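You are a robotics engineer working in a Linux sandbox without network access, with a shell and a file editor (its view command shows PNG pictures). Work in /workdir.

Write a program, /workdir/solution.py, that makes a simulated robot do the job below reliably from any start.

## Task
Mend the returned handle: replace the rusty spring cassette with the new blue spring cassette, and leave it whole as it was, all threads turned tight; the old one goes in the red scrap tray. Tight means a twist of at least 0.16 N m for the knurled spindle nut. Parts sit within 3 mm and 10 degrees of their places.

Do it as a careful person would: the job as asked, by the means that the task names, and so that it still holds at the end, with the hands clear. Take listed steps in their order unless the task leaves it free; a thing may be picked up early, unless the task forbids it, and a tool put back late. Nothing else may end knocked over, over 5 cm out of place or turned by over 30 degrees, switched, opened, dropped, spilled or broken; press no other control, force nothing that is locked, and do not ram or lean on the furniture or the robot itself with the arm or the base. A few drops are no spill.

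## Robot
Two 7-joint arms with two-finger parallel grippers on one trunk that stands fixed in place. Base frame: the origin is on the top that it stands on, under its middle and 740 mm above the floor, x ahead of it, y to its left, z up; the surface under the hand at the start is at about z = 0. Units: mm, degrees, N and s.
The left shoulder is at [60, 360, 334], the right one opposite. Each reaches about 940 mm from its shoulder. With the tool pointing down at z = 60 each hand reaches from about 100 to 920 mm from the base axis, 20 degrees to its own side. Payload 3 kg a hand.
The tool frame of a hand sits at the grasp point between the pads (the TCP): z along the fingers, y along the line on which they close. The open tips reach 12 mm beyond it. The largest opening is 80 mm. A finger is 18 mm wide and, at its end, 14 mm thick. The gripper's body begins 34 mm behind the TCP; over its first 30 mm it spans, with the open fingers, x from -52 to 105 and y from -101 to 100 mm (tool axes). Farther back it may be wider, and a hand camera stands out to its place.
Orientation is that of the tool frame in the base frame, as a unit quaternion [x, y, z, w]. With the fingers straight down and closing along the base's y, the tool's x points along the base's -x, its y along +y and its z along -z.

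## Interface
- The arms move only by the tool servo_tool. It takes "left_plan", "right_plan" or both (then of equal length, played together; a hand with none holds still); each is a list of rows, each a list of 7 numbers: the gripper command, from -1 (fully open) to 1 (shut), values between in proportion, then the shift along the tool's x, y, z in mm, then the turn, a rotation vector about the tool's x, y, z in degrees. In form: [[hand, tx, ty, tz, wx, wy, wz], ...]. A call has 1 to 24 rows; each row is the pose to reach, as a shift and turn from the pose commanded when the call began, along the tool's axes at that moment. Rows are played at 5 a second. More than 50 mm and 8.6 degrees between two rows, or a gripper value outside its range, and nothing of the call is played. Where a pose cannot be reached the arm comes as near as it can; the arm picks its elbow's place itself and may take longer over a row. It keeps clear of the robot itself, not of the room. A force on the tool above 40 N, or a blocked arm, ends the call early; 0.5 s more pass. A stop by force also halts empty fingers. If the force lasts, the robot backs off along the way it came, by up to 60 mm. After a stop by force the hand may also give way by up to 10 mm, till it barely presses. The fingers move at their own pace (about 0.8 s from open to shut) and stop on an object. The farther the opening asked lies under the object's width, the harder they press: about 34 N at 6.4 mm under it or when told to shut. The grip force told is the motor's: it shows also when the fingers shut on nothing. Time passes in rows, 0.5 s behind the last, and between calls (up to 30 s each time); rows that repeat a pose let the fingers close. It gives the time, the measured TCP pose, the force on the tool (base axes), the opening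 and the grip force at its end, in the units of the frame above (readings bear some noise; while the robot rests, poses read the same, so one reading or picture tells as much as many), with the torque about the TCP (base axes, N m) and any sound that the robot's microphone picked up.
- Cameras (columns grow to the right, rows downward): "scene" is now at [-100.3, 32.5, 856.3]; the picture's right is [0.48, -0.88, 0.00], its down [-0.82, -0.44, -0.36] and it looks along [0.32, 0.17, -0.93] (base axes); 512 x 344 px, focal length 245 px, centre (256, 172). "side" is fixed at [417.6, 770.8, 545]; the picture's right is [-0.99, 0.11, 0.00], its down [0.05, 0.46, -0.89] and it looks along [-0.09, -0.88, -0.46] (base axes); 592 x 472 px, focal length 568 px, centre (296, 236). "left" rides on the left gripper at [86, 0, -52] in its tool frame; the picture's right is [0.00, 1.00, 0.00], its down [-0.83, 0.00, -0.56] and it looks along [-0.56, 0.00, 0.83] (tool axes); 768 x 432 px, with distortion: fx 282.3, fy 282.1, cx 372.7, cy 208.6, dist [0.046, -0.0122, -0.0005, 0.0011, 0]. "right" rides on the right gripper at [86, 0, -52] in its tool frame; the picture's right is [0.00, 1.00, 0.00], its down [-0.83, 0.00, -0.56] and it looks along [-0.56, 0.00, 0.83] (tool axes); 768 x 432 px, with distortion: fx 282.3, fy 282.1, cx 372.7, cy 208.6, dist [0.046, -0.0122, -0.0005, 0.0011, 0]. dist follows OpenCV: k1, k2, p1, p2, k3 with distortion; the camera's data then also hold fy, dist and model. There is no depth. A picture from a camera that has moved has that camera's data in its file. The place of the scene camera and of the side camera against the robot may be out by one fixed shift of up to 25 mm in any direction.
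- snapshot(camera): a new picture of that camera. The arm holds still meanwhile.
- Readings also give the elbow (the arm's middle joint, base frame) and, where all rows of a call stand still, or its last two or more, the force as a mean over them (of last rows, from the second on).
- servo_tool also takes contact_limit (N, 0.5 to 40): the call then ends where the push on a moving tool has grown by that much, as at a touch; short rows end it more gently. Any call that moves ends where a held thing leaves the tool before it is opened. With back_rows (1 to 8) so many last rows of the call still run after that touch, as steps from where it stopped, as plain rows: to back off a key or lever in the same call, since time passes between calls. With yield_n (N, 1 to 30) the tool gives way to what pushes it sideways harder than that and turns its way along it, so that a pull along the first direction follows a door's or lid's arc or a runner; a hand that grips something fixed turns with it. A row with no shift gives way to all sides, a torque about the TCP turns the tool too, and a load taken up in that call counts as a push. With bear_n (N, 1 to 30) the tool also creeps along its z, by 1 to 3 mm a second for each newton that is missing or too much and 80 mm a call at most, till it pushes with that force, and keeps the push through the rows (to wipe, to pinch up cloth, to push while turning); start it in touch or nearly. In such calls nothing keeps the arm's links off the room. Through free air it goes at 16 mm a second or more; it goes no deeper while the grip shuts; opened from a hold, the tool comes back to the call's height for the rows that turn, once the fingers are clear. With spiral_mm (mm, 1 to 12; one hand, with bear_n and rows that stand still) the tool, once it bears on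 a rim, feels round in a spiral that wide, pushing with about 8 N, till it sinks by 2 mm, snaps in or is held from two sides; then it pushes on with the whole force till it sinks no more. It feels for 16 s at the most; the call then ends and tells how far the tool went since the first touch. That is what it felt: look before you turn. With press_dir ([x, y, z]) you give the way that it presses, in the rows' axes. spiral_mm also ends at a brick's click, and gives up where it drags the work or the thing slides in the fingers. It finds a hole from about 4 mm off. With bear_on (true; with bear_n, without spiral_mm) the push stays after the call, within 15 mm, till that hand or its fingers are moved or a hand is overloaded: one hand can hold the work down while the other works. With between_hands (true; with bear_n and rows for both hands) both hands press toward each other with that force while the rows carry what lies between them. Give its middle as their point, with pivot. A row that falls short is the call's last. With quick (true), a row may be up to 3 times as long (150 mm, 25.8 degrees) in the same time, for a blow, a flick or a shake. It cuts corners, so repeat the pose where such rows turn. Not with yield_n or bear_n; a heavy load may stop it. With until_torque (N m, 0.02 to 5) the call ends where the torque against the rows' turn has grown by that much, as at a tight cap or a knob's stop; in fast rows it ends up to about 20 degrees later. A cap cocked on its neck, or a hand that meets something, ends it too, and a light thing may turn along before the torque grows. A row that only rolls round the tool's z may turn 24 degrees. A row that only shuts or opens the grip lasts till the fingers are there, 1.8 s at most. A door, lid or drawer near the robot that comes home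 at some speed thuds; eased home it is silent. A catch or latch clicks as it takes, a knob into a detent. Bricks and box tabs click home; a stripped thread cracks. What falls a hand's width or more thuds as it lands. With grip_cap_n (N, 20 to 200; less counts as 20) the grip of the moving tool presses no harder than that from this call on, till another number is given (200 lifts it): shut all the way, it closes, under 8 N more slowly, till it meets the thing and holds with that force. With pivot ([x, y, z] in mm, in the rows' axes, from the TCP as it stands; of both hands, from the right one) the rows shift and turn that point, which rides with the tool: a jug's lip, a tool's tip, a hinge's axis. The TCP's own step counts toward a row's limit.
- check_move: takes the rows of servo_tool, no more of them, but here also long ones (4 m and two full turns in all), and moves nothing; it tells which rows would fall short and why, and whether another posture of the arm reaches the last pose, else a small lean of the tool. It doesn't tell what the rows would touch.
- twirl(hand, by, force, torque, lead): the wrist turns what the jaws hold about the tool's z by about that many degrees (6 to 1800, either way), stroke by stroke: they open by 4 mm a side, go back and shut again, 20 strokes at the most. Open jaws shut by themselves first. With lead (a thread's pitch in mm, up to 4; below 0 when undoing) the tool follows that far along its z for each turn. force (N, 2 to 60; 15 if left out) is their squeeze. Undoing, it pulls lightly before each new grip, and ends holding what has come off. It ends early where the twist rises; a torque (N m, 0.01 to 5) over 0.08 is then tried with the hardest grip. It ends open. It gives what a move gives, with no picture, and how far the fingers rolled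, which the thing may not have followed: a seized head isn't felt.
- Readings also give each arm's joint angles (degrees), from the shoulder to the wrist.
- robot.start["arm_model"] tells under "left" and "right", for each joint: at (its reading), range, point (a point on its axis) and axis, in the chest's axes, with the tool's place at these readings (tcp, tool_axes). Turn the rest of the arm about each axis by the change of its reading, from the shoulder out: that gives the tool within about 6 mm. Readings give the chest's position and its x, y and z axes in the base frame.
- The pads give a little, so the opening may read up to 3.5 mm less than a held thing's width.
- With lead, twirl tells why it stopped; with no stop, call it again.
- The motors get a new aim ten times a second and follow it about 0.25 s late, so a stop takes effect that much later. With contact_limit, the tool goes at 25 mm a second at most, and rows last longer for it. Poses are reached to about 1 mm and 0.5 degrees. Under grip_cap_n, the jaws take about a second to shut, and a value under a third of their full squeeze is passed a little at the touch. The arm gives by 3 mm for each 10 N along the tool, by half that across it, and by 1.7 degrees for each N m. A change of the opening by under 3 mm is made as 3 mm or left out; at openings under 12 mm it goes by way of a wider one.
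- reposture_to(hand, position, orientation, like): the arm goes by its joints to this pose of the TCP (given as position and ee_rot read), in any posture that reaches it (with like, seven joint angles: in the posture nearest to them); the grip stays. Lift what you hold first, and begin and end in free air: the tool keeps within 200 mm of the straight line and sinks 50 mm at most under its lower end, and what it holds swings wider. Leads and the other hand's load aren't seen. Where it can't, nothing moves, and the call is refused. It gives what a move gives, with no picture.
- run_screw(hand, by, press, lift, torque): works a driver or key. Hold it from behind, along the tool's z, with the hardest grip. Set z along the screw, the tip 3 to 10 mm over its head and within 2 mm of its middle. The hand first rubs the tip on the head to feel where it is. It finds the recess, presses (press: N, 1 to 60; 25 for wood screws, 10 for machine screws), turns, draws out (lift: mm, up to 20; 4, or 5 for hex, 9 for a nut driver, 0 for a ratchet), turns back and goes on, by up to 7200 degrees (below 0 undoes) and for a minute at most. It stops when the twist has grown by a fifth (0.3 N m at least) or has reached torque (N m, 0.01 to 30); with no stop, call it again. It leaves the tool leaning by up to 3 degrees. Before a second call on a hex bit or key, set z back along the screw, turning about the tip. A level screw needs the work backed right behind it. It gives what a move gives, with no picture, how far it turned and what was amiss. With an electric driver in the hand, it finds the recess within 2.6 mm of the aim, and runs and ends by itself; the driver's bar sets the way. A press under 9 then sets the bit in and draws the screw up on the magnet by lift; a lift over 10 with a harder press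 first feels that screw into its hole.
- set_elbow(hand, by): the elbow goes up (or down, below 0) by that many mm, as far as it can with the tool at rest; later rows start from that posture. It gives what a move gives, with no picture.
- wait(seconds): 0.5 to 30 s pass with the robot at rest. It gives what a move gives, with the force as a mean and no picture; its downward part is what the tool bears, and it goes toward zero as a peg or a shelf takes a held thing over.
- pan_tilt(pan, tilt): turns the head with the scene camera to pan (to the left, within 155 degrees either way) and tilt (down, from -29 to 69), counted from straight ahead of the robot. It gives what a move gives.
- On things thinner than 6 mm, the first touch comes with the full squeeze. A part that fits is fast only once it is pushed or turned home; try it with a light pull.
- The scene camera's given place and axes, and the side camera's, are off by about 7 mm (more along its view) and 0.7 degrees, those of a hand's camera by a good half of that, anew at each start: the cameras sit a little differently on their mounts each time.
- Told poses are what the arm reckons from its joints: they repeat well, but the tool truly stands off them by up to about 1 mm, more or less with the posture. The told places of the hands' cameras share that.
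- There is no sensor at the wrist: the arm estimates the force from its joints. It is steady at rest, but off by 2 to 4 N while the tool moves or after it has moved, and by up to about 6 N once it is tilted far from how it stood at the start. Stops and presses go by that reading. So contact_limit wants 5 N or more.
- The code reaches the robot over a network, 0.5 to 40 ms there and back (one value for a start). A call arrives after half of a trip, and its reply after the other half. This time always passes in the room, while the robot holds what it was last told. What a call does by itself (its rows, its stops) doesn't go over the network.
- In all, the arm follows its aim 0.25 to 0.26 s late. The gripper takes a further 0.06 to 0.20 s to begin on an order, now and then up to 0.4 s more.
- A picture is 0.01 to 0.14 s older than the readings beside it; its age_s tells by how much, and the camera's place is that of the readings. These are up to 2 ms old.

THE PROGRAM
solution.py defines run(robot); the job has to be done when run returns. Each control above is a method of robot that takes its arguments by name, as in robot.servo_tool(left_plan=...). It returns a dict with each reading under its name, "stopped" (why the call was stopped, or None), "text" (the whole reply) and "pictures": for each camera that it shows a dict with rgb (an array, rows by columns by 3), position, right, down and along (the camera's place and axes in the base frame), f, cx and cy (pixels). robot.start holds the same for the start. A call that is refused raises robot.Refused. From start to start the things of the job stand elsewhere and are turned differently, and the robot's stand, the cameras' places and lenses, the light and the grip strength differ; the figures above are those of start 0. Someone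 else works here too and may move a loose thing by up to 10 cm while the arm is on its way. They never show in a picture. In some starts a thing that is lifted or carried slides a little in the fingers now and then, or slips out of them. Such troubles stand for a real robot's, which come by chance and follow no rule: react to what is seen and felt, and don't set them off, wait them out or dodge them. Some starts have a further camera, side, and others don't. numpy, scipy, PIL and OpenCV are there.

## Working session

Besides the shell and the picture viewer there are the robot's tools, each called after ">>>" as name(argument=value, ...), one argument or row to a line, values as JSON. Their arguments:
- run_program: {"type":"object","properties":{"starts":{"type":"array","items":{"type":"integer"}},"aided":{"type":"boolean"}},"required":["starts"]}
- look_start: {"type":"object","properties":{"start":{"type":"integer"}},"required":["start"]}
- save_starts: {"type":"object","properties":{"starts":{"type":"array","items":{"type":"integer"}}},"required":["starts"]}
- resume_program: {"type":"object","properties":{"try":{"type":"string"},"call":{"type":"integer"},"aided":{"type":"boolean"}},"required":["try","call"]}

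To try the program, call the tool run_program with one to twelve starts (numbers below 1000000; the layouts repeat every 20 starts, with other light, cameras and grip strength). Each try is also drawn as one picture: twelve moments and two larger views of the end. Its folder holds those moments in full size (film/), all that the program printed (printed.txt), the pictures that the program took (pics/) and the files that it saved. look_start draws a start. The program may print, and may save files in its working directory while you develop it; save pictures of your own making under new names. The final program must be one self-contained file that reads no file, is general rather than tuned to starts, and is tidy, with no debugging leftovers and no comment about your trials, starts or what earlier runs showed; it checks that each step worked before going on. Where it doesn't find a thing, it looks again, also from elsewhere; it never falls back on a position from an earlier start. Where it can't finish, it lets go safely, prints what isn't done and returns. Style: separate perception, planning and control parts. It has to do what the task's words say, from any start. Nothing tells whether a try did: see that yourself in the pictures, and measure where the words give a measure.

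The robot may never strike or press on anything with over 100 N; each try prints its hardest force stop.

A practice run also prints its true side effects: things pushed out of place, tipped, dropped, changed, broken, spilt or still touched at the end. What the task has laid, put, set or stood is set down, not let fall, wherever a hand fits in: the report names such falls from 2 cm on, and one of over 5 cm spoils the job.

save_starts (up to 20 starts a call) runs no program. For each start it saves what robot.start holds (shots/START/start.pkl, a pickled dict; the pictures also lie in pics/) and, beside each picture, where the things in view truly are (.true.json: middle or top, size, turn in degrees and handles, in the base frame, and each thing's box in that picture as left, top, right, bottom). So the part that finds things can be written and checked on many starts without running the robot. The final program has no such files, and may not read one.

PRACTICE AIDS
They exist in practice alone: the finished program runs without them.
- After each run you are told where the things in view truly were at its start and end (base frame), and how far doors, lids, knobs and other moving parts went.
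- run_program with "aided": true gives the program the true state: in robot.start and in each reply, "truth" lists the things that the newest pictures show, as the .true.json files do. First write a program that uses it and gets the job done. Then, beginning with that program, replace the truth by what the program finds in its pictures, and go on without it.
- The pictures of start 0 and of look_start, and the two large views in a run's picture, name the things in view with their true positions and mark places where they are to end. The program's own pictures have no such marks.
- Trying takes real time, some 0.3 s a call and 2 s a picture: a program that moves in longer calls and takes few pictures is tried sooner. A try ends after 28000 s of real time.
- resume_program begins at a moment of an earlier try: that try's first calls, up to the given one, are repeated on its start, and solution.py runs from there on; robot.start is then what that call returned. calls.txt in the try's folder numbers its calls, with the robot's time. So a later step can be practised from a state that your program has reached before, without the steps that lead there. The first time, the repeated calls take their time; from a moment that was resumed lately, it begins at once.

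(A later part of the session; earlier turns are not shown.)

```bash
cd /workdir; cat src/c_planning.py
```

```text
# ======================================================================================
# Planning
# ======================================================================================

HOVER = 75.0                                    # the hand looks at its work from this far back
DRAWN_IN = np.array([0.0, -30, 0, 140, 0, 70, 0])
CLOSEST = 3.0                                   # least gap between the arm and the room
ELBOW_ROOM = 24.0                               # the robot keeps its arms this much farther apart
RELAY = 4.0                                     # what it costs to set a part down and take it anew
SWEEP = 4.0                                     # what it costs to take a part from aside
WIDEST = 80.0
MEETING = (400.0, 0.0, 420.0)                   # where one hand passes a part to the other
OTHER = {"left": "right", "right": "left"}
FINGER_BALLS, FOREARM_BALLS = 16, 13
LEANS = (0, 10, -10, 20, -20, 30, 40)
EVERY_WAY = np.arange(0, 360, 15)
CAMERA_PLACE, CAMERA_AXIS = np.array([86.0, 0, -52]), np.array([-0.56, 0, 0.83])
STRAIGHT_DOWN = 34                              # the lean at which the camera looks straight down


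def part_balls(part):
    """Balls (x, y, z, radius) that cover a part, in its frame."""
    size = min(part.height / 2, 7.0)
    angles = np.radians(np.arange(0, 360, 30))
    rim = (part.radius - size + 2) * np.c_[np.cos(angles), np.sin(angles)]
    return np.array([(x, y, z, size) for x, y in [*rim, (0, 0), (part.reach - size, 0)] for z in (size, part.height - size)])


def hand_balls(opening):
    """Balls (x, y, z, radius) that cover the hand, in the tool frame; those of the fingers come first."""
    half = opening / 2
    fingers = [(x, s * (half + y), z, r) for s in (-1, 1) for x in (-3, 3)
               for y, z, r in ((7, 5, 7), (8, -6, 8), (14, -18, 10), (20, -28, 11))]
    body = [(x, y, z, 16) for x in (-15, 15) for y in np.linspace(-86, 86, 8) for z in (-50, -78, -106)]
    block = [(-45, y, z, 9) for y in (-9, 9) for z in (-41, -62)]
    camera = [(86, 0, -52, 21), (66, 0, -74, 11), (46, 0, -90, 11)]
    wrist = [(0, 0, z, 48) for z in (-135, -175, -215)]
    return np.array(fingers + body + block + camera + wrist, float)


class Chain:
    """The kinematics of one arm. Its methods take stacks of postures, in degrees."""

    def __init__(self, model, chest):
        self.zero = np.array(model["at"], float)
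        self.low, self.high = np.array(model["range"], float).T
        self.points = carry(chest, np.array(model["point"], float))
        self.axes = np.array(model["axis"], float) @ chest[:3, :3].T
        self.axes /= np.linalg.norm(self.axes, axis=1, keepdims=True)
        self.tool = chest @ shift(*model["tcp"])
        self.tool[:3, :3] = chest[:3, :3] @ Rotation.from_matrix(np.transpose(model["tool_axes"])).as_matrix()
        self.shoulder = self.points[1]

    def forward(self, joints):
        """The tool's poses, and a point on and the direction of each joint's axis."""
        joints = np.atleast_2d(joints)
        link, points, axes = np.tile(np.eye(4), (len(joints), 1, 1)), [], []
        for point, axis, angles in zip(self.points, self.axes, (joints - self.zero).T):
            points.append(link[:, :3, :3] @ point + link[:, :3, 3])
            axes.append(link[:, :3, :3] @ axis)
            step = np.tile(np.eye(4), (len(joints), 1, 1))
            step[:, :3, :3] = Rotation.from_rotvec(np.outer(angles, axis), degrees=True).as_matrix()
            step[:, :3, 3] = point - step[:, :3, :3] @ point
            link = link @ step
        return link @ self.tool, np.stack(points, 1), np.stack(axes, 1)

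    def usual_postures(self, tools, swivel=0.0):
        """Rough postures with the elbow up, from which to solve for the tool poses."""
        x, y = (tools[:, :2, 3] - 200 * tools[:, :2, 2] - self.shoulder[:2]).T
        facing = np.degrees(np.arctan2(y, x)) * self.axes[0, 2]
        joints = np.tile([0.0, 10, swivel, 130, 0, 40, 0], (len(tools), 1))
        joints[:, 0] = facing - swivel
        error = np.swapaxes(self.forward(joints)[0], 1, 2)[:, :3, :3] @ tools[:, :3, :3]
        roll = np.degrees(np.arctan2(error[:, 1, 0] - error[:, 0, 1], error[:, 0, 0] + error[:, 1, 1]))
        joints[:, 6] = roll * np.sign(self.axes[6] @ self.tool[:3, 2])
        return joints

    def solve(self, tools, joints):
        """Postures for the tool poses, near the given ones, and how far they keep from the joints' ends."""
        joints, middle = np.array(joints, float), (self.low[6] + self.high[6]) / 2
        for _ in range(25):
            poses, points, axes = self.forward(joints)
            twist = Rotation.from_matrix(tools[:, :3, :3] @ np.swapaxes(poses[:, :3, :3], 1, 2)).as_rotvec()
            error = np.c_[(tools - poses)[:, :3, 3] / 300, twist]
            if np.abs(error).max() < 1e-4:
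                break
            rates = np.concatenate([np.cross(axes, poses[:, None, :3, 3] - points) / 300, axes], axis=2)
            change = (rates @ np.linalg.solve(np.swapaxes(rates, 1, 2) @ rates + 1e-3 * np.eye(6),
                                              error[..., None]))[..., 0]
            joints += np.degrees(change * np.minimum(1, 0.4 / (np.abs(change).max(1, keepdims=True) + 1e-9)))
            joints[:, :6] = joints[:, :6].clip(self.low[:6], self.high[:6])
        joints[:, 6] = middle + wrap(joints[:, 6] - middle)
        slack = np.minimum(joints - self.low, self.high - joints).min(1)
        return joints, np.where(np.abs(error).max(1) < 2e-3, slack, -1.0)

    def roll_to_middle(self, joints):
        """The turn about the tool's z that brings the last joint to the middle of its range."""
        return ((self.low[6] + self.high[6]) / 2 - joints[6]) * np.sign(self.axes[6] @ self.tool[:3, 2])

    def drawn_in(self, joints):
        """The posture with the hand high and near the shoulder, facing the same way."""
        return np.r_[joints[0] + joints[2], DRAWN_IN[1:6], joints[6]].clip(self.low + 5, self.high - 5)

    def parked(self, spot):
        """The posture with the hand out to the side, and the slim side of the shoulder toward a spot close by."""
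        way = spot[:2] - self.shoulder[:2]
        facing = np.clip(bearing(way) * self.axes[0, 2], -40, 100) if np.linalg.norm(way) < 280 else 40
        return np.array([facing, -10, -50 - facing, 115, 0, 65, 0])

    def balls(self, joints):
        """The tool's poses, and the centres and radii of balls that cover the forearm and the upper arm."""
        poses, points, axes = self.forward(joints)
        shoulder, elbow, wrist = points[:, 1], points[:, 3], points[:, 5]
        forearm = axes[:, 4] * np.sign(((wrist - elbow) * axes[:, 4]).sum(1, keepdims=True))
        balls = [(wrist - back * forearm, radius) for back, radius in ((0, 55), (240, 60), (310, 60))]
        balls += [(wrist - back * forearm + s * out * axes[:, 5], radius) for s in (-1, 1)
                  for back, out, radius in ((0, 78, 52), (60, 85, 42), (120, 70, 42), (180, 30, 55))]
        balls += [(elbow + s * 55 * axes[:, 3], 60) for s in (-1, 1)]
        balls += [(shoulder + share * (points[:, 2] - shoulder), 62) for share in (0.35, 0.7)]
        balls += [(shoulder + s * 72 * axes[:, 1], 60) for s in (-1, 1)]
        return poses, np.stack([centre for centre, _ in balls], 1), np.array([radius for _, radius in balls], float)

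    def forearm(self, joints):
        """The centres and radii of the balls that cover the forearm."""
        _, centres, radii = self.balls(joints)
        return centres[:, :FOREARM_BALLS], radii[:FOREARM_BALLS]


def box(pose, x0, x1, y0, y1, z0, z1):
    middle = shift((x0 + x1) / 2, (y0 + y1) / 2, (z0 + z1) / 2)
    return inverse(pose @ middle), np.array([x1 - x0, y1 - y0, z1 - z0]) / 2, 0.0


def drum(pose, radius, z0, z1):
    return inverse(pose @ shift(0, 0, (z0 + z1) / 2)), np.array([radius, (z1 - z0) / 2]), 0.0


def ball(centre, radius):
    return shift(*-centre), np.zeros(3), radius


def top(solid):
    into, half, rounding = solid
    return inverse(into)[2, 3] + half[-1] + rounding


def gaps(solids, centres, radii):
    """For each set of balls (n, k, 3): its least distance from the solids."""
    least = np.full(len(centres), np.inf)
    for into, half, rounding in solids:
        local = np.abs(centres @ into[:3, :3].T + into[:3, 3])
        if len(half) == 2:
            local = np.stack([np.hypot(local[..., 0], local[..., 1]), local[..., 2]], axis=-1)
        beyond = local - half
        distance = np.linalg.norm(np.maximum(beyond, 0), axis=-1) + np.minimum(beyond.max(-1), 0)
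        least = np.minimum(least, (distance - rounding - radii).min(-1))
    return least


class Room:
    """What is known of the bench: the fixed things, and where the loose parts lie."""

    def __init__(self, chains):
        self.chains = chains
        self.handle = self.tray = self.leaflet = None
        self.parts = {}
        self.fallen = set()             # parts that lie askew or on other things
        self.upside_down = set()        # these have the poses that they seem to have
        self.make_way(np.zeros(3))

    def make_way(self, spot):
        """Choose for each arm how it waits while the other works at the spot."""
        self.parking = {side: chain.parked(spot) for side, chain in self.chains.items()}

    def clamps(self):
        return [] if self.handle is None else [box(self.handle, -50, 50, y - 14, y + 14, 0, 94) for y in (-100, 100)]

    def trunk(self):
        """The robot's mast and the feet of its arms."""
        here = np.eye(4)
        solids = [drum(here, 48, 0, 85), box(here, -170, 78, -28, 28, 84, 108),
                  box(shift(-15, 0, 100) @ turn(0, -10, 0), -18, 18, -16, 16, 0, 800)]
        for chain in self.chains.values():
            foot = shift(*chain.shoulder[:2], 0)
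            solids += [box(foot, -155, 0, -95, 95, 0, 100), drum(foot, 103, 0, 141), drum(foot, 64, 141, 390)]
        return solids

    def furniture(self):
        if self.handle is None:
            return [box(np.eye(4), 130, 1000, -700, 700, 0, 275)]
        solids = self.clamps() + [box(self.handle, *size) for size in (
            (-56, 56, -151, 151, 0, 8), (-36, 36, -124, 124, 0, PLATE_TOP - 1), (-80, 0, -13, 13, 0, 40),
            (-4, 4, -4, 4, 0, 110))]
        solids += [box(self.handle, 225, 800, -900, 900, 0, 140), box(self.handle, 385, 800, -900, 900, 0, 900)]
        if self.leaflet is None:
            solids.append(box(self.handle @ shift(70, 0, 0) @ LEAFLET_SLOPE, 0, 300, -330, 330, 0, 310))
        else:
            solids += [box(self.leaflet @ LEAFLET_SLOPE, -6, 10, -215, 215, 0, 312),
                       box(self.leaflet, 40, 200, -215, 215, 0, 70)]
        if self.tray is not None:
            solids += [box(self.tray, *size, 0, 27) for size in (
                (-57, -50, -77, 77), (50, 57, -77, 77), (-57, 57, -77, -70), (-57, 57, 70, 77))]
        return solids

    def loose(self, without):
        return [drum(pose, part.reach, 0, part.height) for part, pose in self.parts.items() if part not in without]

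    def parked_arm(self, working):
        chain = self.chains[OTHER[working]]
        _, centres, radii = chain.balls(self.parking[OTHER[working]])
        return ([ball(centre, radius + ELBOW_ROOM) for centre, radius in zip(centres[0], radii)]
                + [drum(shift(*chain.shoulder[:2], 0), 60 + ELBOW_ROOM, 140, 390)])

    def stacked(self):
        return [part for part, pose in self.parts.items() if self.handle is not None and apart(pose, self.handle) < 6]

    def over_handle(self, pose):
        return self.handle is not None and bool((np.abs((inverse(self.handle) @ pose)[:2, 3]) < (60, 130)).all())

    def set_handle(self, handle):
        """Take a better pose for the handle, and with it for the parts on its spindle."""
        self.parts.update({part: handle @ inverse(self.handle) @ self.parts[part] for part in self.stacked()})
        self.handle = handle

    def ground(self, places):
        """The height of what a part would lie on at each of the places (n, 3); nan where it can't lie."""
        heights = np.where(self.open_bench(places, 2, list(self.parts)), 0.0, np.nan)
        for pose, half, height in ((self.tray, (50, 70), TRAY_FLOOR), (self.handle, (58, 153), HOLDER_FOOT),
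                                   (self.handle, (34, 120), PLATE_TOP)):
            heights[(np.abs(carry(inverse(pose), places)[:, :2]) < half).all(1)] = height
        return heights

    def resting_places(self, spot):
        """The places round the spot where a fallen part may rest, and those on top of the stack."""
        places = grid(300, 300, 5) + spot
        places[:, 2] = self.ground(places)
        stack = [grid(25, 25, 5) + self.handle[:3, 3] + [0, 0, height] for height in range(87, 116, 7)]
        return np.vstack([places[np.isfinite(places[:, 2])], *stack])

    def open_bench(self, places, gap, without=()):
        """Which of the places (n, 3) have that much free bench round them."""
        solids = self.trunk() + self.furniture() + self.loose(without) + [box(self.tray, -57, 57, -77, 77, 0, 27)]
        return gaps(solids, places[:, None] * [1, 1, 0] + [0, 0, 6], gap) > 0


@dataclass
class Goal:
    """The poses in which a part may end, and what each costs."""
    places: np.ndarray
    costs: np.ndarray
    kind: str = "bench"

    @classmethod
    def among(cls, kind, spots, costs, yaws):
        places = np.array([spot @ turn(0, 0, yaw) for spot in spots for yaw in yaws])
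        return cls(places, np.repeat(np.array(costs, float), len(yaws)), kind)


@dataclass
class Leg:
    """One carry of a part: by which arm, with which grip (the tool's pose in the part's frame), and where to.

    In a tight place the wide open jaws come down aside of the part and sweep it to their middle.
    """
    side: str
    grip: np.ndarray
    aside: float
    opening: float
    goal: Goal
    cost: float

    def tool(self, pose):
        return pose @ self.grip @ shift(0, self.aside, 0)


class Planner:
    """Chooses arm, grip, places and ways that keep clear of the room."""

    def __init__(self, room):
        self.room = room
        self.shunned = {side: [] for side in room.chains}       # postures in which an arm was blocked

    def shun(self, side, posture):
        self.shunned[side].append(posture)

    def clearance(self, side, joints, opening, solids, load=None):
        """For each posture the gap between the arm, with its load (balls in the tool frame), and the solids."""
        chain = self.room.chains[side]
        hand = hand_balls(opening) if load is None else np.vstack([hand_balls(opening), load])
        return np.minimum(gaps(solids, carry(chain.forward(joints)[0], hand[:, :3]), hand[:, 3]),
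                          gaps(solids, *chain.forearm(joints)))

    def stances(self, side, tools, opening, part=None, back=HOVER):
        """For each tool pose: what it costs to work there (inf if the arm can't), and the posture to look from."""
        room, chain = self.room, self.room.chains[side]
        solids = room.trunk() + room.parked_arm(side) + room.furniture() + room.loose([part])
        (fingers, body), hovers = np.split(hand_balls(opening), [FINGER_BALLS]), tools @ shift(0, 0, -back)
        gap = np.min([gaps(solids, carry(tools @ shift(0, 0, -back * share), body[:, :3]), body[:, 3])
                      for share in (0, 0.33, 0.67, 1)], axis=0)
        gap = np.minimum(gap, (carry(tools, body[:, :3])[..., 2] - body[:, 3]).min(1))
        finger_balls = carry(tools, fingers[:, :3])
        tips = (finger_balls[..., 2] - fingers[:, 3]).min()
        gap = np.minimum(gap, gaps([solid for solid in solids if top(solid) > tips - 1], finger_balls, fingers[:, 3]))
        costs, postures = np.full(len(tools), np.inf), np.zeros((len(tools), 7))
        free = np.flatnonzero(gap > CLOSEST)
        for swivel in (0, -45, 45) if len(free) else ():
            low, low_slack = chain.solve(tools[free], chain.usual_postures(tools[free], swivel))
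            high, high_slack = chain.solve(hovers[free], low)
            slack = np.where(np.abs(high - low).max(1) < 40, np.minimum(low_slack, high_slack), -1)
            least = np.minimum.reduce([gap[free]] + [gaps(solids, *chain.forearm(joints)) for joints in (low, high)])
            cost = (np.maximum(0, 18 - slack) / 5) ** 2 + (np.maximum(0, 16 - least) / 5) ** 2 + abs(swivel) / 60
            cost += 5 * sum(np.abs(high - posture).max(1) < 20 for posture in self.shunned[side])
            cost[(slack < 8) | (least < CLOSEST)] = np.inf
            better = cost < costs[free]
            costs[free[better]], postures[free[better]] = cost[better], high[better]
        return costs, postures

    def sights(self, side, spot, distance, lean, start):
        """Postures from which the camera looks at the spot from that far off, the handiest first."""
        back = shift(*-(CAMERA_PLACE + distance * CAMERA_AXIS))
        yaws = EVERY_WAY if distance < 300 else np.array([0, -15, 15, -30, 30])
        tools = np.array([tool_pose(spot, yaw, lean) @ back for yaw in yaws])
        costs, postures = self.stances(side, tools, WIDEST, back=0)
        if distance < 300:
            lines = carry(tools, CAMERA_PLACE + np.outer(np.arange(0, distance - 20, 10), CAMERA_AXIS))
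            costs += np.clip(10 - gaps(self.room.trunk() + self.room.furniture(), lines, 0), 0, 20) / 6
        costs += np.abs(postures - start).max(1) / 200 if distance < 300 else np.abs(yaws) / 10
        return [postures[i] for i in np.argsort(costs) if costs[i] < 6]

    def calibration_postures(self, side, start):
        """Postures for close views of the handle from as many sides as the arm can."""
        spot = (self.room.handle @ shift(0, 30, PLATE_TOP))[:3, 3]
        slanted = sorted(self.sights(side, spot, 185, 0, start), key=lambda joints: joints[6])
        chosen = [slanted[i] for i in sorted(set(np.linspace(0, len(slanted) - 1, 4).astype(int))) if slanted]
        if chosen and abs(chosen[0][6] - start[6]) > abs(chosen[-1][6] - start[6]):
            chosen.reverse()
        return self.sights(side, spot, 200, STRAIGHT_DOWN - 4, start)[:1] + chosen

    def spindle(self, part):
        yaws = [part.lug_way] if part.keyed else EVERY_WAY
        return Goal.among("spindle", [raised(self.room.handle, part.seat)], [0], yaws)

    def plate(self, part):
        """The nut's or the cam's waiting place on the handle's plate."""
        spot = self.room.handle @ shift(0, {NUT: 54, CAM: -58}[part], PLATE_TOP)
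        return Goal.among("plate", [spot], [0], [part.lug_way] if part.keyed else EVERY_WAY)

    def tray(self, part):
        offsets = grid(14, 28, 14)
        spots = [self.room.tray @ shift(x, y, TRAY_FLOOR) for x, y, _ in offsets]
        return Goal.among("tray", spots, np.linalg.norm(offsets, axis=1) / 20, EVERY_WAY[::2])

    def bench(self, part):
        """Free places on the bench, the roomy ones near the handle first."""
        room = self.room
        spots = grid(160, 400, 40) + [260, 0, 0]
        spots = spots[room.open_bench(spots, part.reach + 20, [part])]
        cramped = sum(~room.open_bench(spots, gap, [part]) for gap in (60, 75, 90))
        crowded = sum(np.linalg.norm(spots - pose[:3, 3], axis=1) < 170
                      for other, pose in room.parts.items() if other is not part and pose[2, 3] < 2)
        detour = sum(np.linalg.norm(spots - pose[:3, 3], axis=1) for pose in (room.handle, room.parts.get(part, room.handle)))
        costs = detour / 300 + 0.5 * cramped + 2 * crowded
        return Goal.among("bench", [shift(*spot) for spot in spots], costs, EVERY_WAY[::2])

    def rest(self, part, grip):
        """Places on the bench where the part, however it is held, comes down as nearly flat as the hand allows."""
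        pose = min((tool_pose((0, 0, 0), 0, lean) @ inverse(grip) for lean in range(-20, 41, 5)), key=tilt)
        pose = raised(shift(*-part.middle(pose)) @ pose, part.middle_height(pose[2, 2]))
        bench = self.bench(part)
        return Goal(bench.places @ pose, bench.costs + (tilt(pose) / 25) ** 2, "rest")

    @staticmethod
    def grips(part, lean=0, lug_free=False, yaws=EVERY_WAY):
        """Tool poses in the part's frame, with their costs. In the handle the fingers must keep off the lug."""
        off_square = np.abs(wrap(2 * yaws)) / 2 * part.keyed
        usable = (off_square <= 30) | lug_free
        tips = part.rise + 9 * np.sin(np.radians(abs(lean)))
        grips = [tool_pose((0, 0, tips + 3), yaw, lean) @ shift(0, 0, -9) for yaw in yaws[usable]]
        return np.array(grips), abs(lean) / 10 + 0.4 * np.minimum(off_square[usable] / 30, 2) ** 2

    def best_place(self, side, part, grip, goal, start=None):
        """Where in the goal the arm best puts the part with that grip: cost, the part's pose, posture above it."""
        best = np.inf, None, None
        order = np.argsort(goal.costs)
        for batch in np.array_split(order, len(order) // 200 + 1):
            if goal.costs[batch[0]] >= best[0]:
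                break
            costs, postures = self.stances(side, goal.places[batch] @ grip, part.opening, part)
            costs += goal.costs[batch] + (0 if start is None else np.abs(postures - start).max(1) / 200)
            if costs.min() < best[0]:
                best = costs.min(), goal.places[batch[costs.argmin()]], postures[costs.argmin()]
        return best

    def direct_leg(self, side, part, goal):
        """The best way in which the arm takes the part from where it lies to the goal; None if it can't."""
        stacked = part in self.room.stacked()
        leans = (0,) if goal.kind == "spindle" or (stacked and part is not OLD) else LEANS
        lug_free = not (goal.kind == "spindle" or stacked)
        best, least = None, np.inf
        for way, lean in itertools.product((0, -1, 1) if lug_free else (0,), leans):
            if SWEEP * abs(way) + abs(lean) / 10 + goal.costs.min() >= least:
                continue
            grips, costs = self.grips(part, lean, lug_free, np.arange(0, 360, 5) if way else EVERY_WAY)
            opening = WIDEST if way else part.opening
            toward_lug = -way * grips[:, 0, 1]
            asides = way * (opening / 2 - 3.5 - np.maximum(part.radius, (part.reach + 1) * toward_lug))
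            tools = self.room.parts[part] @ grips @ np.array([shift(0, aside, 0) for aside in asides])
            costs = costs + SWEEP * abs(way) + self.stances(side, tools, opening, part)[0]
            for i in np.argsort(costs)[:len(costs) if len(goal.places) == 1 else 1]:
                if costs[i] + goal.costs.min() < least:
                    cost = costs[i] + self.best_place(side, part, grips[i], goal)[0]
                    if cost < least:
                        best, least = Leg(side, grips[i], asides[i], opening, goal, cost), cost
        return best

    def righting_leg(self, side, part):
        """The best way in which the arm lays down a part that leans or stands on its rim; None if it can't.

        The jaws go across its width, so that the hand can tip it; where they don't fit in, across its faces.
        """
        pose, options = self.room.parts[part], []
        height = part.middle_height(pose[2, 2])
        for yaw, lean in itertools.product((0, 90, 180, 270), range(-30, 61, 10)):
            by_faces = yaw % 180 > 0
            depth = 6 * np.cos(np.radians(lean)) + 9 * np.sin(np.radians(abs(lean)))
            if depth < height - 1 and not (by_faces and tilt(pose) < 75):
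                middle = part.middle(pose) + [0, 0, by_faces * part.radius / 2]
                tool = tool_pose(middle, bearing(pose[:3, 2]) + yaw, lean) @ shift(0, 0, -6)
                opening = min(WIDEST, (part.height if by_faces else 2 * part.reach) + 18)
                options.append((self.stances(side, tool[None], opening, part)[0][0], inverse(pose) @ tool, opening))
        best, least = None, np.inf
        for cost, grip, opening in sorted(options, key=lambda option: option[0]):
            goal = self.rest(part, grip)
            if cost + goal.costs.min() < least - 0.5:
                cost += self.best_place(side, part, grip, goal)[0]
                if cost < least:
                    best, least = Leg(side, grip, 0.0, opening, goal, cost), cost
        return best

    def handover(self, sides, part, goal):
        """The places on the bench from which one of the arms can take the part on to the goal."""
        grips, grip_costs = self.grips(part)
        bench, onward = self.bench(part), np.inf
        for side in sides:
            costs = grip_costs + [self.best_place(side, part, grip, goal)[0] for grip in grips]
            if np.isfinite(costs.min()):
                there = self.stances(side, bench.places @ grips[costs.argmin()], part.opening, part)[0]
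                onward = np.minimum(onward, there + costs.min())
        costs = bench.costs + 2 * onward
        return Goal(bench.places[np.isfinite(costs)], costs[np.isfinite(costs)])

    def next_leg(self, part, goal, fitter):
        """The next carry toward the goal. Only the arm called fitter works on the spindle."""
        def cheapest(legs):
            return min(filter(None, legs), key=lambda leg: leg.cost + 3 * (leg.side != fitter), default=None)

        def best(sides, goal):
            return cheapest(self.direct_leg(side, part, goal) for side in sides if len(goal.places))

        room = self.room
        takers = [fitter] if part in room.stacked() else list(room.chains)
        bringers = [fitter] if goal.kind == "spindle" else list(room.chains)
        if tilt(room.parts[part]) > 1:
            return cheapest(self.righting_leg(side, part) for side in takers)
        if part in room.upside_down or part in room.fallen and goal.kind == "spindle":
            return best(takers, self.bench(part))
        direct = best([side for side in takers if side in bringers], goal)
        if direct and direct.cost < RELAY + 2:
            return direct
        relay = best(takers, self.handover(bringers, part, goal))
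        return direct if direct and (relay is None or direct.cost < relay.cost + RELAY) else relay

    def meeting(self, giver, part, grip):
        """How the giver passes an upside down part to the other hand, in the air and with the jaws crossed.

        Returns the new grip, and for each arm its tool pose and the posture from which it goes there.
        """
        toward_giver = np.sign(self.room.chains[giver].shoulder[1])
        places = np.array([shift(*MEETING) @ turn(-90 * toward_giver, 0, 0) @ turn(0, 0, roll) for roll in EVERY_WAY])
        places = np.vstack([places, places])
        yaws = heading(part.flip @ grip) + np.repeat([-90, 90], len(EVERY_WAY))
        grips = self.grips(part, 0, True, yaws)[0]
        tools = {giver: places @ grip, OTHER[giver]: places @ part.flip @ grips}
        stances = {side: self.stances(side, tools[side], WIDEST) for side in tools}
        best = np.argmin(sum(costs for costs, _ in stances.values()))
        return grips[best], {side: (tools[side][best], stances[side][1][best]) for side in tools}

    def fitter(self):
        """The arm that stands better to the whole length of the handle."""
        tools = np.vstack([self.room.handle @ shift(0, y, 120) @ self.grips(NUT)[0] for y in (-90, 0, 90)])
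        return min(self.room.chains, key=lambda side: np.minimum(self.stances(side, tools, 50)[0], 5).mean())

    def route(self, side, start, goal, opening, load=None):
        """Postures that lead from one to the other, clear of the room; None if there are none.

        If no way keeps well clear of the robot too, that is left to the robot, which guards itself.
        """
        room, ends = self.room, np.array([start, goal])
        things = room.furniture() + room.loose([])
        for solids in (things + room.trunk() + room.parked_arm(side), things):
            wanted = min(20.0, self.clearance(side, ends, opening, solids, load).min() - 2)
            best, widest = None, min(CLOSEST, wanted)
            for way in self.detours(room.chains[side], ends):
                stops = [start] + way + [goal]
                path = [np.linspace(a, b, int(np.abs(b - a).max() / 3) + 2) for a, b in zip(stops, stops[1:])]
                gap = self.clearance(side, np.vstack(path), opening, solids, load).min()
                if gap >= wanted:
                    return stops[1:]
                if gap > widest:
                    best, widest = stops[1:], gap
            if best is not None:
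                return best
        return None

    @staticmethod
    def detours(chain, ends):
        """Lists of postures to pass between the two ends, the plain ones first."""
        tools, lifts = chain.forward(ends)[0], []
        for height, outward in itertools.product((150, 200, 260, 330, 400), (0, 90)):
            lifted = tools.copy()
            lifted[:, 2, 3] = np.maximum(tools[:, 2, 3], height)
            lifted[:, 0, 3] += outward * (tools[:, 0, 3] < 200)
            joints, slack = chain.solve(lifted, ends.clip(chain.low + 12, chain.high - 12))
            useful = (slack > 2) & (np.abs(lifted - tools).max((1, 2)) > 10) & (np.abs(joints - ends).max(1) < 70)
            lifts.append([[joints[i]] * int(useful[i]) for i in (0, 1)])
        drawn_in = [chain.drawn_in(joints) for joints in ends]
        for middle in ([], drawn_in[:1], drawn_in[1:], drawn_in):
            for leaving, arriving in [([], [])] + lifts:
                yield leaving + middle + arriving
```

```bash
cd /workdir; head -330 src/d_control.py
```

```text
# ======================================================================================
# Control
# ======================================================================================

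GRIP_FORCE = 40.0
TIGHT = 0.25                                    # N m; the job asks for 0.16, and the arm's reading is rough
SEEN, SURE = 0.5, 0.7                           # shares of its outline by which a part counts as seen
LIKELY, FOUND = 0.4, 0.5                        # the same for the scores of a fallen part
SLIDE = 5.0                                     # how far a part may slide down in the fingers unnoticed
CARRY_HEIGHT = STUD_TOP + 15
STILL = np.eye(4)
SURVEY_SPOTS = ((290, -60, 0), (290, 170, 0), (290, -270, 0), (150, -130, 0), (150, 130, 0))


@dataclass
class Load:
    """A part in the hand, and the tool's pose in the part's frame."""
    part: Part
    grip: np.ndarray

    @property
    def balls(self):
        balls = part_balls(self.part)
        return np.c_[carry(inverse(self.grip), balls[:, :3]), balls[:, 3]]


class Arm:
    """One arm with its gripper and camera. Its aim is the pose last commanded, its pose the one last read."""

    def __init__(self, robot, side):
        self.robot, self.side = robot, side
        self.mount_error, self.calibrated = np.zeros(6), False
        self.jaw_command, self.load, self.heard = -1.0, None, ""
        self.read(robot.start)
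        self.aim = self.pose

    def read(self, reply):
        def reading(name):
            return np.array(reply[f"{self.side}_{name}"], float)

        self.pose = shift(*reading("position"))
        self.pose[:3, :3] = Rotation.from_quat(reading("ee_rot")).as_matrix()
        self.joints, self.opening = reading("joint angles"), float(reading("opening"))
        self.heard += "".join(line for line in reply["text"].splitlines() if line.startswith("heard"))

    def call(self, control, **arguments):
        """Use one of the robot's controls, and notice at once when the load is lost."""
        try:
            reply = getattr(self.robot, control)(**arguments)
        except self.robot.Refused as refusal:
            raise Blocked(f"{control} was refused: {refusal}") from None
        self.read(reply)
        if self.load and not self.holds(self.load.part, self.load.grip):
            self.load, self.aim = None, self.pose
            raise Mishap("it has slipped out of the fingers")
        return reply

    def look(self):
        return View(self.robot.snapshot(camera=self.side)["pictures"][self.side], self.mount_error)

    def play(self, steps, **options):
        """Play poses that are given from the aim, one row each. False if the call was stopped."""
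        plan = np.array([[self.jaw_command, *step[:3, 3], *rotation_vector(step)] for step in steps])
        stopped = self.call("servo_tool", **{f"{self.side}_plan": plan.tolist()}, **options)["stopped"]
        self.aim = self.pose if stopped or "bear_n" in options else self.aim @ steps[-1]
        return not stopped

    def move(self, target, step=25.0, **options):
        """Go straight to the target, so many mm a row. False if the call was stopped."""
        while True:
            rest = inverse(self.aim) @ target
            way, spin = rest[:3, 3], rotation_vector(rest)
            count = int(max(np.linalg.norm(way) / step, np.linalg.norm(spin) / 8)) + 1
            shares = np.arange(1, min(count, 24) + 1) / count
            if not self.play([shift(*way * share) @ turn(*spin * share) for share in shares], **options):
                return False
            if count <= 24:
                return True

    def is_at(self, target):
        miss = inverse(target) @ self.pose
        return np.linalg.norm(miss[:3, 3]) < 2 and np.linalg.norm(rotation_vector(miss)) < 2

    def reach(self, target, **options):
        """Go straight to the target through free air, and see to it that the tool is there."""
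        for _ in range(3):
            unhindered = self.move(target, **options)
            if self.is_at(target):
                return
            if not unhindered:
                raise Blocked("the hand was stopped on its way")
            self.aim = self.pose
        raise Blocked("the hand fell short of its place")

    def swing(self, pose, posture):
        """Go by the joints to the pose, in about that posture."""
        stopped = self.call("reposture_to", hand=self.side, position=pose[:3, 3].tolist(), like=posture.tolist(),
                            orientation=Rotation.from_matrix(pose[:3, :3]).as_quat().tolist())["stopped"]
        self.aim = pose if self.is_at(pose) else self.pose
        if stopped:
            raise Mishap(f"the arm was {stopped}")

    def open(self, opening):
        self.jaw_command, self.load = 1 - 2 * min(opening, WIDEST) / WIDEST, None
        self.play([STILL])

    def shut(self):
        self.jaw_command = 1.0
        self.play([STILL] * 3, grip_cap_n=GRIP_FORCE)

    def holds(self, part, grip=STILL):
        """Whether the jaws are as far apart as the part keeps them, across its width or its faces."""
        least, most = (part.height,) * 2 if abs(grip[2, 1]) > 0.7 else (2 * part.radius, part.radius + part.reach)
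        return least - 4.5 < self.opening < most + 2.5

    def twirl(self, by, force):
        """Turn what is between the jaws along its thread. Returns how far, and whether it stopped early."""
        self.load = None
        reply = self.call("twirl", hand=self.side, by=by, force=force, lead=float(np.sign(by)) * THREAD_PITCH)
        self.aim = self.pose
        return abs(reply["fingers rolled"]), bool(reply["stopped"])


class Job:
    """The steps of the repair. One arm works at a time, while the other is parked."""

    def __init__(self, robot):
        chest = shift(*robot.start["chest position"])
        chest[:3, :3] = np.transpose(robot.start["chest axes"])
        self.arms = {side: Arm(robot, side) for side in OTHER}
        self.room = Room({side: Chain(robot.start["arm_model"][side], chest) for side in OTHER})
        self.planner = Planner(self.room)
        self.arm = self.arms["right"]
        self.fitter = self.stance = None
        self.survey_spots = list(SURVEY_SPOTS)

    def steps(self):
        plan = self.planner
        return [("find the handle, the tray and the new cassette", self.survey),
                ("take off the dust cup", lambda: self.bring(CUP, plan.bench)),
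                ("take off the nut", lambda: self.bring(NUT, plan.plate)),
                ("take off the stop cam", lambda: self.bring(CAM, plan.plate)),
                ("put the rusty cassette in the scrap tray", lambda: self.bring(OLD, plan.tray)),
                ("fit the blue cassette", lambda: self.bring(NEW, plan.spindle)),
                ("fit the stop cam", lambda: self.bring(CAM, plan.spindle)),
                ("fit the nut and turn it tight", lambda: self.bring(NUT, plan.spindle)),
                ("press on the dust cup", lambda: self.bring(CUP, plan.spindle))]

    # ---- getting about ----

    def follow(self, postures, end=None):
        """Go through the postures, by the joints or else with the tool along the same way; end is the last pose."""
        arm, chain, hops = self.arm, self.room.chains[self.arm.side], []
        for start, goal in zip([arm.joints] + postures, postures):
            hops += list(np.linspace(start, goal, int(np.abs(goal - start)[:6].max() / 45) + 2)[1:])
        poses = chain.forward(np.array(hops))[0]
        if end is not None:
            poses[-1] = end
        for pose, posture in zip(poses, hops):
            try:
                arm.swing(pose, posture)
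            except Blocked:
                for stop in [*chain.forward(np.linspace(arm.joints, posture, 5)[1:-1])[0], pose]:
                    arm.reach(stop)

    def travel(self, posture, pose=None):
        arm = self.arm
        self.stance = arm.side, posture
        way = self.planner.route(arm.side, arm.joints, posture, arm.opening, arm.load and arm.load.balls)
        if way is None:
            raise Blocked("there is no free way for the arm")
        self.follow(way, pose)

    def use(self, side):
        """Make ready to work with one arm: the other is parked, and this one's camera is calibrated."""
        self.park(self.arms[OTHER[side]])
        self.arm = self.arms[side]
        if not self.arm.calibrated:
            self.calibrate()

    def park(self, arm):
        self.arm, parking = arm, self.room.parking[arm.side]
        if np.abs(arm.joints - parking).max() > 20:
            self.travel(parking)

    def centre_wrist(self):
        """Roll the hand till its last joint has room to turn either way."""
        arm = self.arm
        arm.reach(arm.aim @ turn(0, 0, self.room.chains[arm.side].roll_to_middle(arm.joints)))

    def back_off(self):
        """Take the open hand away from whatever it is next to."""
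        arm = self.arm
        if arm.pose[2, 3] < 70 + PLATE_TOP * self.room.over_handle(arm.pose):
            arm.reach(arm.aim @ shift(0, 0, -HOVER))

    def views_of(self, spot, *sights):
        """Pictures of the spot, one for each distance and lean that the arm can get to."""
        for distance, lean in sights:
            for posture in self.planner.sights(self.arm.side, spot, distance, lean, self.arm.joints)[:2]:
                with contextlib.suppress(Blocked):
                    self.travel(posture)
                    yield self.arm.look()
                    break

    def overviews(self):
        """Pictures of the bench from above, each from another place."""
        for _ in SURVEY_SPOTS:
            self.survey_spots.append(self.survey_spots.pop(0))
            yield from self.views_of(self.survey_spots[-1], (430, STRAIGHT_DOWN))

    # ---- finding things ----

    def survey(self):
        room = self.room
        for side in ("left", "right"):
            self.arm = self.arms[side]
            self.follow([room.chains[side].drawn_in(self.arm.joints)] + [room.parking[side]] * (side == "left"))
        views, handle = [], None
        for view in self.overviews():
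            views.append(view)
            handle = find_handle(view) if handle is None else handle
            room.tray = find_tray(view) if room.tray is None else room.tray
            if handle is not None and room.tray is not None:
                break
        else:
            raise Trouble("the handle or the scrap tray is not to be seen")
        slanted = list(self.views_of(handle[:3, 3] + [230, 0, 0], (500, 10)))
        room.handle, room.leaflet = handle, find_leaflet(views[-1:] + slanted, handle)
        room.parts = {part: raised(handle, part.seat) @ turn(0, 0, part.lug_way) for part in (OLD, CAM, NUT, CUP)}
        self.fitter = self.planner.fitter()
        self.use(self.fitter)
        tries = [find_part(view, NEW, shift(250, 0, 0), 520, lambda places: room.ground(places) == 0) for view in views]
        room.parts[NEW], share = max(tries, key=lambda found: found[1])
        if share < SURE:
            self.search(NEW, [])

    def calibrate(self):
        """Learn how the camera sits on the hand, and where exactly the handle is."""
        arm, room, views = self.arm, self.room, []
        for posture in self.planner.calibration_postures(arm.side, arm.joints):
            with contextlib.suppress(Blocked):
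                self.travel(posture)
                views.append(arm.look())
        arm.calibrated = True
        mount_error, handle, share = calibrate(views, room.handle) if len(views) >= 3 else (None, None, 0)
        if share > 0.4:
            arm.mount_error = mount_error
            if arm.side == self.fitter:
                room.set_handle(handle)
        elif arm.side == self.fitter:
            raise Trouble("the handle is not seen well enough to work on it")

    def search(self, part, views):
        """Look for a part, however it lies: in the given pictures first, then from one place after the other."""
        room, tried = self.room, []
        room.parts.pop(part, None)
        room.fallen.discard(part)
        on_spindle = [find_on_spindle(view, part, room.handle) for view in views]
        if len(views) > 1 and min(share for _, share in on_spindle) > SEEN:
            room.parts[part] = on_spindle[-1][0]
            return
        for views in itertools.chain([views] if views else [], ([view] for view in self.overviews())):
            for lie, score in find_fallen(views, part, room.resting_places(views[0].aim))[:2]:
                if score > LIKELY and all(np.linalg.norm(lie[:3] - middle) > 12 for middle in tried):
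                    tried.append(lie[:3])
                    if self.inspect(part, lie[:3]):
                        return
        raise Trouble(f"the {part.name} is not to be seen")

    def inspect(self, part, middle):
        """Take a close look at what may be the part. If it is, note how it lies."""
        room = self.room
        views = list(self.views_of(middle, (200, STRAIGHT_DOWN), (200, 5), (200, 5)))
        places = np.vstack([grid(16, 16, 4) + middle + [0, 0, rise - part.middle_height(0.9)] for rise in range(-12, 17, 4)])
        lie, score = next(iter(find_fallen(views, part, places) if len(views) > 1 else []), (None, 0))
        if score < FOUND:
            return False
        axis = lie[3:] * np.sign(lie[5])
        slope = np.degrees(np.arccos(axis[2]))
        pose = frame(lie[:3], bearing(axis)) @ turn(0, slope * (slope > 15), 0) @ shift(0, 0, -part.height / 2)
        level = frame((*pose[:2, 3], room.ground(lie[None, :3])[0]))
        if apart(pose, room.handle) < 4:
            level, share = find_on_spindle(views[-1], part, room.handle)
        else:
            level, share = find_part(views[0], part, level, 3) if np.isfinite(level).all() else (pose, 0)
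        if slope < 10 and share > SEEN and abs(level[2, 3] - pose[2, 3]) < 2.5:
            room.parts[part] = level
        else:
            room.parts[part] = pose
            room.fallen.add(part)
        return True

    def locate(self, part, view):
        """Find a part in a close view. Returns by how many mm and degrees it lay off."""
        room, expected, flipped = self.room, self.room.parts[part], False
        if part in room.stacked():
            pose, share = find_on_spindle(view, part, room.handle)
        else:
            pose, share = find_part(view, part, expected, 12)
            if share < SEEN:
                pose, share = find_part(view, part, expected, 120, lambda places: room.ground(places) == places[:, 2])
            flipped = upside_down(view, part, pose) != (part in room.upside_down)
        if share < SEEN - 0.1 * (part is CUP):
            raise Mishap("it is not seen where it should be")
        room.parts[part] = pose
        room.upside_down ^= {part} if flipped else set()
        turned = 180 if flipped else abs(wrap(heading(pose) - heading(expected))) * part.keyed
        return np.linalg.norm((pose - expected)[:3, 3]), turned

    def check_tray(self, view):
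        """See that the tray stands where it stood; if not, find it again."""
        room, last = self.room, self.room.tray
        for view in itertools.chain([view], self.overviews()):
            tray = find_tray(view, last)
            if tray is not None:
                room.tray = tray
                break
        else:
            raise Trouble("the scrap tray is not to be seen")
        if apart(tray, last) > 12 or abs(wrap(2 * (heading(tray) - heading(last)))) > 20:
            raise Mishap("the tray has been moved")

    # ---- moving parts ----

    def bring(self, part, goal_of):
        """Carry a part to its goal, by way of the bench where one grip or one arm won't do."""
        upset = False
```

```bash
cd /workdir; tail -n +331 src/d_control.py
```

```text
        for _ in range(14):
            try:
                if upset:
                    self.recover(part)
                upset, goal = False, goal_of(part)
                leg = self.approach(part, goal)
                self.take(part, leg)
                self.put(self.turn_over() if part in self.room.upside_down else leg.goal)
                if leg.goal is goal:
                    return
            except Mishap as mishap:
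                print(f"The {part.name}: {mishap}. Trying again.")
                upset = True
                if isinstance(mishap, Blocked):
                    self.planner.shun(*self.stance)
        raise Trouble(f"too many mishaps with the {part.name}")

    def approach(self, part, goal):
        """Bring a hand over the part, wherever it has got to. Returns the plan for the carry."""
        leg = None
        for _ in range(6):
            if leg is None:
                self.room.make_way(self.room.parts[part][:3, 3])
                leg = self.planner.next_leg(part, goal, self.fitter)
            if leg is None:
                raise Trouble(f"no arm can carry the {part.name} to its place")
            self.use(leg.side)
            tool = leg.tool(self.room.parts[part])
            costs, postures = self.planner.stances(leg.side, tool[None], leg.opening, part)
            if np.isinf(costs[0]):
                leg = None
                continue
            hover, self.stance = tool @ shift(0, 0, -HOVER), (leg.side, postures[0])
            if np.abs(postures[0] - self.arm.joints).max() < 15 and apart(hover, self.arm.pose) < 60:
                self.arm.reach(hover)
            else:
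                self.travel(postures[0], hover)
            distance, angle = (0, 0) if part in self.room.fallen else self.locate(part, self.arm.look())
            if distance < 2 and angle < 3:
                return leg
            if distance > 12 or angle > 15:
                leg = None
        raise Mishap("it does not stay in its place")

    def take(self, part, leg):
        arm, room = self.arm, self.room
        pose, stacked = room.parts[part], part in room.stacked()
        tool = leg.tool(pose)
        arm.open(leg.opening)
        self.close_on(part, tool, leg.grip)
        if stacked and part is NUT:
            pose = self.unscrew(pose)
        grip = inverse(pose) @ arm.pose
        arm.load = Load(part, grip @ shift(0, part.middle(inverse(grip))[1], 0))
        del room.parts[part]
        room.fallen.discard(part)
        if stacked and part is CUP:
            arm.move(raised(arm.aim, 16), step=1.5)
        self.lift()
        if stacked and part is NUT:
            self.centre_wrist()

    def close_on(self, part, tool, grip):
        """Bring the open jaws round the part and shut them."""
        arm = self.arm
        arm.reach(tool @ shift(0, 0, -40))
        arm.reach(tool, step=5, contact_limit=10)
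        arm.shut()
        if not arm.holds(part, grip):
            raise Mishap("the jaws did not close on it")

    def lift(self):
        """Raise the hand till what it holds is clear of the stud, or well off the bench."""
        arm, balls = self.arm, self.arm.load.balls
        underside = (carry(arm.pose, balls[:, :3])[:, 2] - balls[:, 3]).min()
        if underside > PLATE_TOP - 5:
            arm.reach(raised(arm.aim, max(0, CARRY_HEIGHT - underside)), step=6)
        elif underside < 30:
            arm.reach(arm.aim @ shift(0, 0, -45))

    def turn_over(self):
        """Pass the load, which is upside down, to the other hand. Returns where that can set it down."""
        giver, taker = self.arm, self.arms[OTHER[self.arm.side]]
        part = giver.load.part
        grip, stances = self.planner.meeting(giver.side, part, giver.load.grip)
        try:
            for self.arm in (giver, taker):
                tool, posture = stances[self.arm.side]
                self.travel(posture, tool @ shift(0, 0, -HOVER))
            giver.reach(stances[giver.side][0])
            taker.open(part.opening)
            self.close_on(part, giver.pose @ inverse(giver.load.grip) @ part.flip @ grip, grip)
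            giver.open(part.opening)
            taker.load = Load(part, grip)
            self.room.upside_down.remove(part)
        finally:
            holder, free = (taker, giver) if taker.load else (giver, taker)
            free.open(part.opening)
            free.reach(free.aim @ shift(0, 0, -HOVER))
            self.park(free)
            self.arm = holder
        return self.planner.rest(part, grip)

    def put(self, goal):
        """Carry the load to the goal, put it there, and see that it is there."""
        arm, room, part, grip = self.arm, self.room, self.arm.load.part, self.arm.load.grip
        _, place, posture = self.planner.best_place(arm.side, part, grip, goal, arm.joints)
        if place is None:
            raise Mishap("with this grip the arm does not reach its place")
        tool = place @ grip
        above = raised(tool, min(45, CARRY_HEIGHT - place[2, 3]))
        self.travel(room.chains[arm.side].solve(above[None], posture[None])[0][0], above)
        if goal.kind == "tray":
            self.check_tray(arm.look())
            self.travel(room.chains[arm.side].solve(above[None], posture[None])[0][0], above)
        if goal.kind != "spindle":
            self.set_down(tool)
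        else:
            {NUT: self.screw_on, CUP: self.press_on}.get(part, self.slip_on)(tool)
        room.parts[part] = place
        arm.open(part.opening)
        arm.reach(arm.aim @ shift(0, 0, -HOVER))
        if goal.kind == "rest":
            return self.recover(part)
        view = arm.look()
        distance, angle = self.locate(part, view)
        if goal.kind == "tray":
            self.check_tray(view)
        if goal.kind == "spindle" and (distance > 3 or angle > 8) or goal.kind == "tray" and distance > 20:
            raise Mishap("it does not lie as it should")

    def set_down(self, tool):
        """Lower the load till it touches."""
        arm = self.arm
        for _ in range(3):
            arm.move(raised(tool, -2.5), step=3, contact_limit=6)
            if arm.pose[2, 3] < tool[2, 3] + 2:
                return
        if arm.pose[2, 3] > tool[2, 3] + SLIDE + 3:
            raise Blocked("something is in the way")

    def recover(self, part):
        """Get to where the part lies at a known place and the hand is empty."""
        arm, room = self.arm, self.room
        if arm.load:
            self.lift()
            return self.put(self.planner.rest(part, arm.load.grip))
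        last = room.parts.pop(part, arm.pose)
        room.upside_down.discard(part)
        arm.open(max(arm.opening, part.opening))
        self.back_off()
        self.use(arm.side)
        spot = last[:3, 3] * [1, 1, 0] + [0, 0, PLATE_TOP * room.over_handle(last) + 10]
        self.search(part, list(self.views_of(spot, (280, STRAIGHT_DOWN), (280, 10))))

    def withdraw(self):
        """Leave nothing in the hand, and the hand clear of the work."""
        arm = self.arm
        with contextlib.suppress(Trouble):
            if arm.load:
                self.recover(arm.load.part)
        with contextlib.suppress(Trouble):
            if arm.load:
                arm.move(raised(arm.aim, -arm.aim[2, 3]), step=3, contact_limit=6)
        with contextlib.suppress(Trouble):
            arm.open(max(arm.opening, arm.load.part.opening if arm.load else 0))
            self.back_off()
            self.travel(self.room.parking[arm.side])

    # ---- work on the spindle ----

    def unscrew(self, pose):
        """Undo the gripped nut till it is free. Returns its pose then."""
        arm = self.arm
        height, middles = arm.pose[2, 3] - pose[2, 3], []
        for _ in range(6):
            arm.twirl(-800, GRIP_FORCE)
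            middles.append(arm.pose[:2, 3])
            if arm.holds(NUT):
                arm.shut()
                if len(middles) > 2:
                    self.room.set_handle(frame((*np.mean(middles, axis=0), 0), heading(self.room.handle)))
                return raised(self.room.handle, arm.pose[2, 3] - height)
        raise Mishap("it does not come off its thread")

    def slip_on(self, tool):
        """Lower a keyed part over the stud and the square, feeling for the way where it catches."""
        def seated():
            return arm.pose[2, 3] < tool[2, 3] + SLIDE

        arm = self.arm
        wiggle = [turn(0, 0, 5 * np.sin(phase)) for phase in np.linspace(0, 2 * np.pi, 17)[1:]]
        for attempt in range(4):
            if attempt > 1:
                arm.play(wiggle, bear_n=6, yield_n=3)
            arm.move(raised(arm.aim, tool[2, 3] - 2 - arm.aim[2, 3]), step=2, contact_limit=7)
            if not seated():
                arm.play([STILL] * 2, bear_n=8, spiral_mm=3 + attempt)
            if seated():
                arm.play([STILL] * 3, bear_n=8)
                return
        raise Mishap("it does not go down on the spindle")

    def screw_on(self, tool):
        """Set the nut on the stud, run it down its thread and turn it tight."""
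        arm, whole = self.arm, 360 * THREAD_TURNS
        start = raised(tool, THREAD_TURNS * THREAD_PITCH)
        arm.move(raised(start, -2), step=1.5, contact_limit=6)
        if arm.pose[2, 3] > start[2, 3] + 1.2:
            arm.play([STILL] * 2, bear_n=6, spiral_mm=4)
        self.room.parts[NUT] = raised(self.room.handle, NUT.rests[1])
        rolled = 0.0
        for _ in range(7):
            angle, stopped = arm.twirl(720, 15)
            rolled += angle
            if rolled > whole + (-200 if stopped else 200):
                return self.tighten(tool)
            arm.reach(tool_pose((*tool[:2, 3], arm.pose[2, 3]), heading(arm.pose) + 180))
        raise Mishap("it does not run down its thread")

    def tighten(self, tool):
        """Turn the nut with the hardest grip till the twist has been reached in two strokes running."""
        arm, reached = self.arm, 0
        roll = self.room.chains[arm.side].roll_to_middle(arm.joints)
        start = tool_pose(tool[:3, 3], heading(arm.pose) + 180) @ turn(0, 0, np.clip(roll - 30, -170, 170))
        for _ in range(10):
            arm.open(NUT.opening - 10)
            arm.reach(start)
            arm.shut()
            if not arm.holds(NUT):
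                break
            free = arm.play([turn(0, 0, angle) for angle in range(8, 49, 8)], until_torque=TIGHT)
            reached = 0 if free else reached + 1
            if reached == 2:
                arm.play([turn(0, 0, angle) for angle in (8, 16, 24)])
                return
        raise Mishap("it does not turn tight")

    def press_on(self, tool):
        """Press the cup down till it is heard to snap home."""
        arm = self.arm
        arm.heard = ""
        arm.move(raised(tool, -1), step=2, contact_limit=8)
        if arm.pose[2, 3] > tool[2, 3] + SLIDE:
            arm.play([STILL] * 2, bear_n=8, spiral_mm=5)
        arm.play([STILL] * 10, bear_n=30)
        if "snap" not in arm.heard:
            arm.move(raised(arm.aim, -15), step=1)
        if "snap" not in arm.heard:
            raise Mishap("it does not snap home")


def run(robot):
    job = Job(robot)
    steps = job.steps()
    try:
        while steps:
            steps[0][1]()
            print("Done:", steps.pop(0)[0])
    except Trouble as trouble:
        print(f"Stopped: {trouble}. Not done: {'; '.join(name for name, _ in steps)}.")
    job.withdraw()
```

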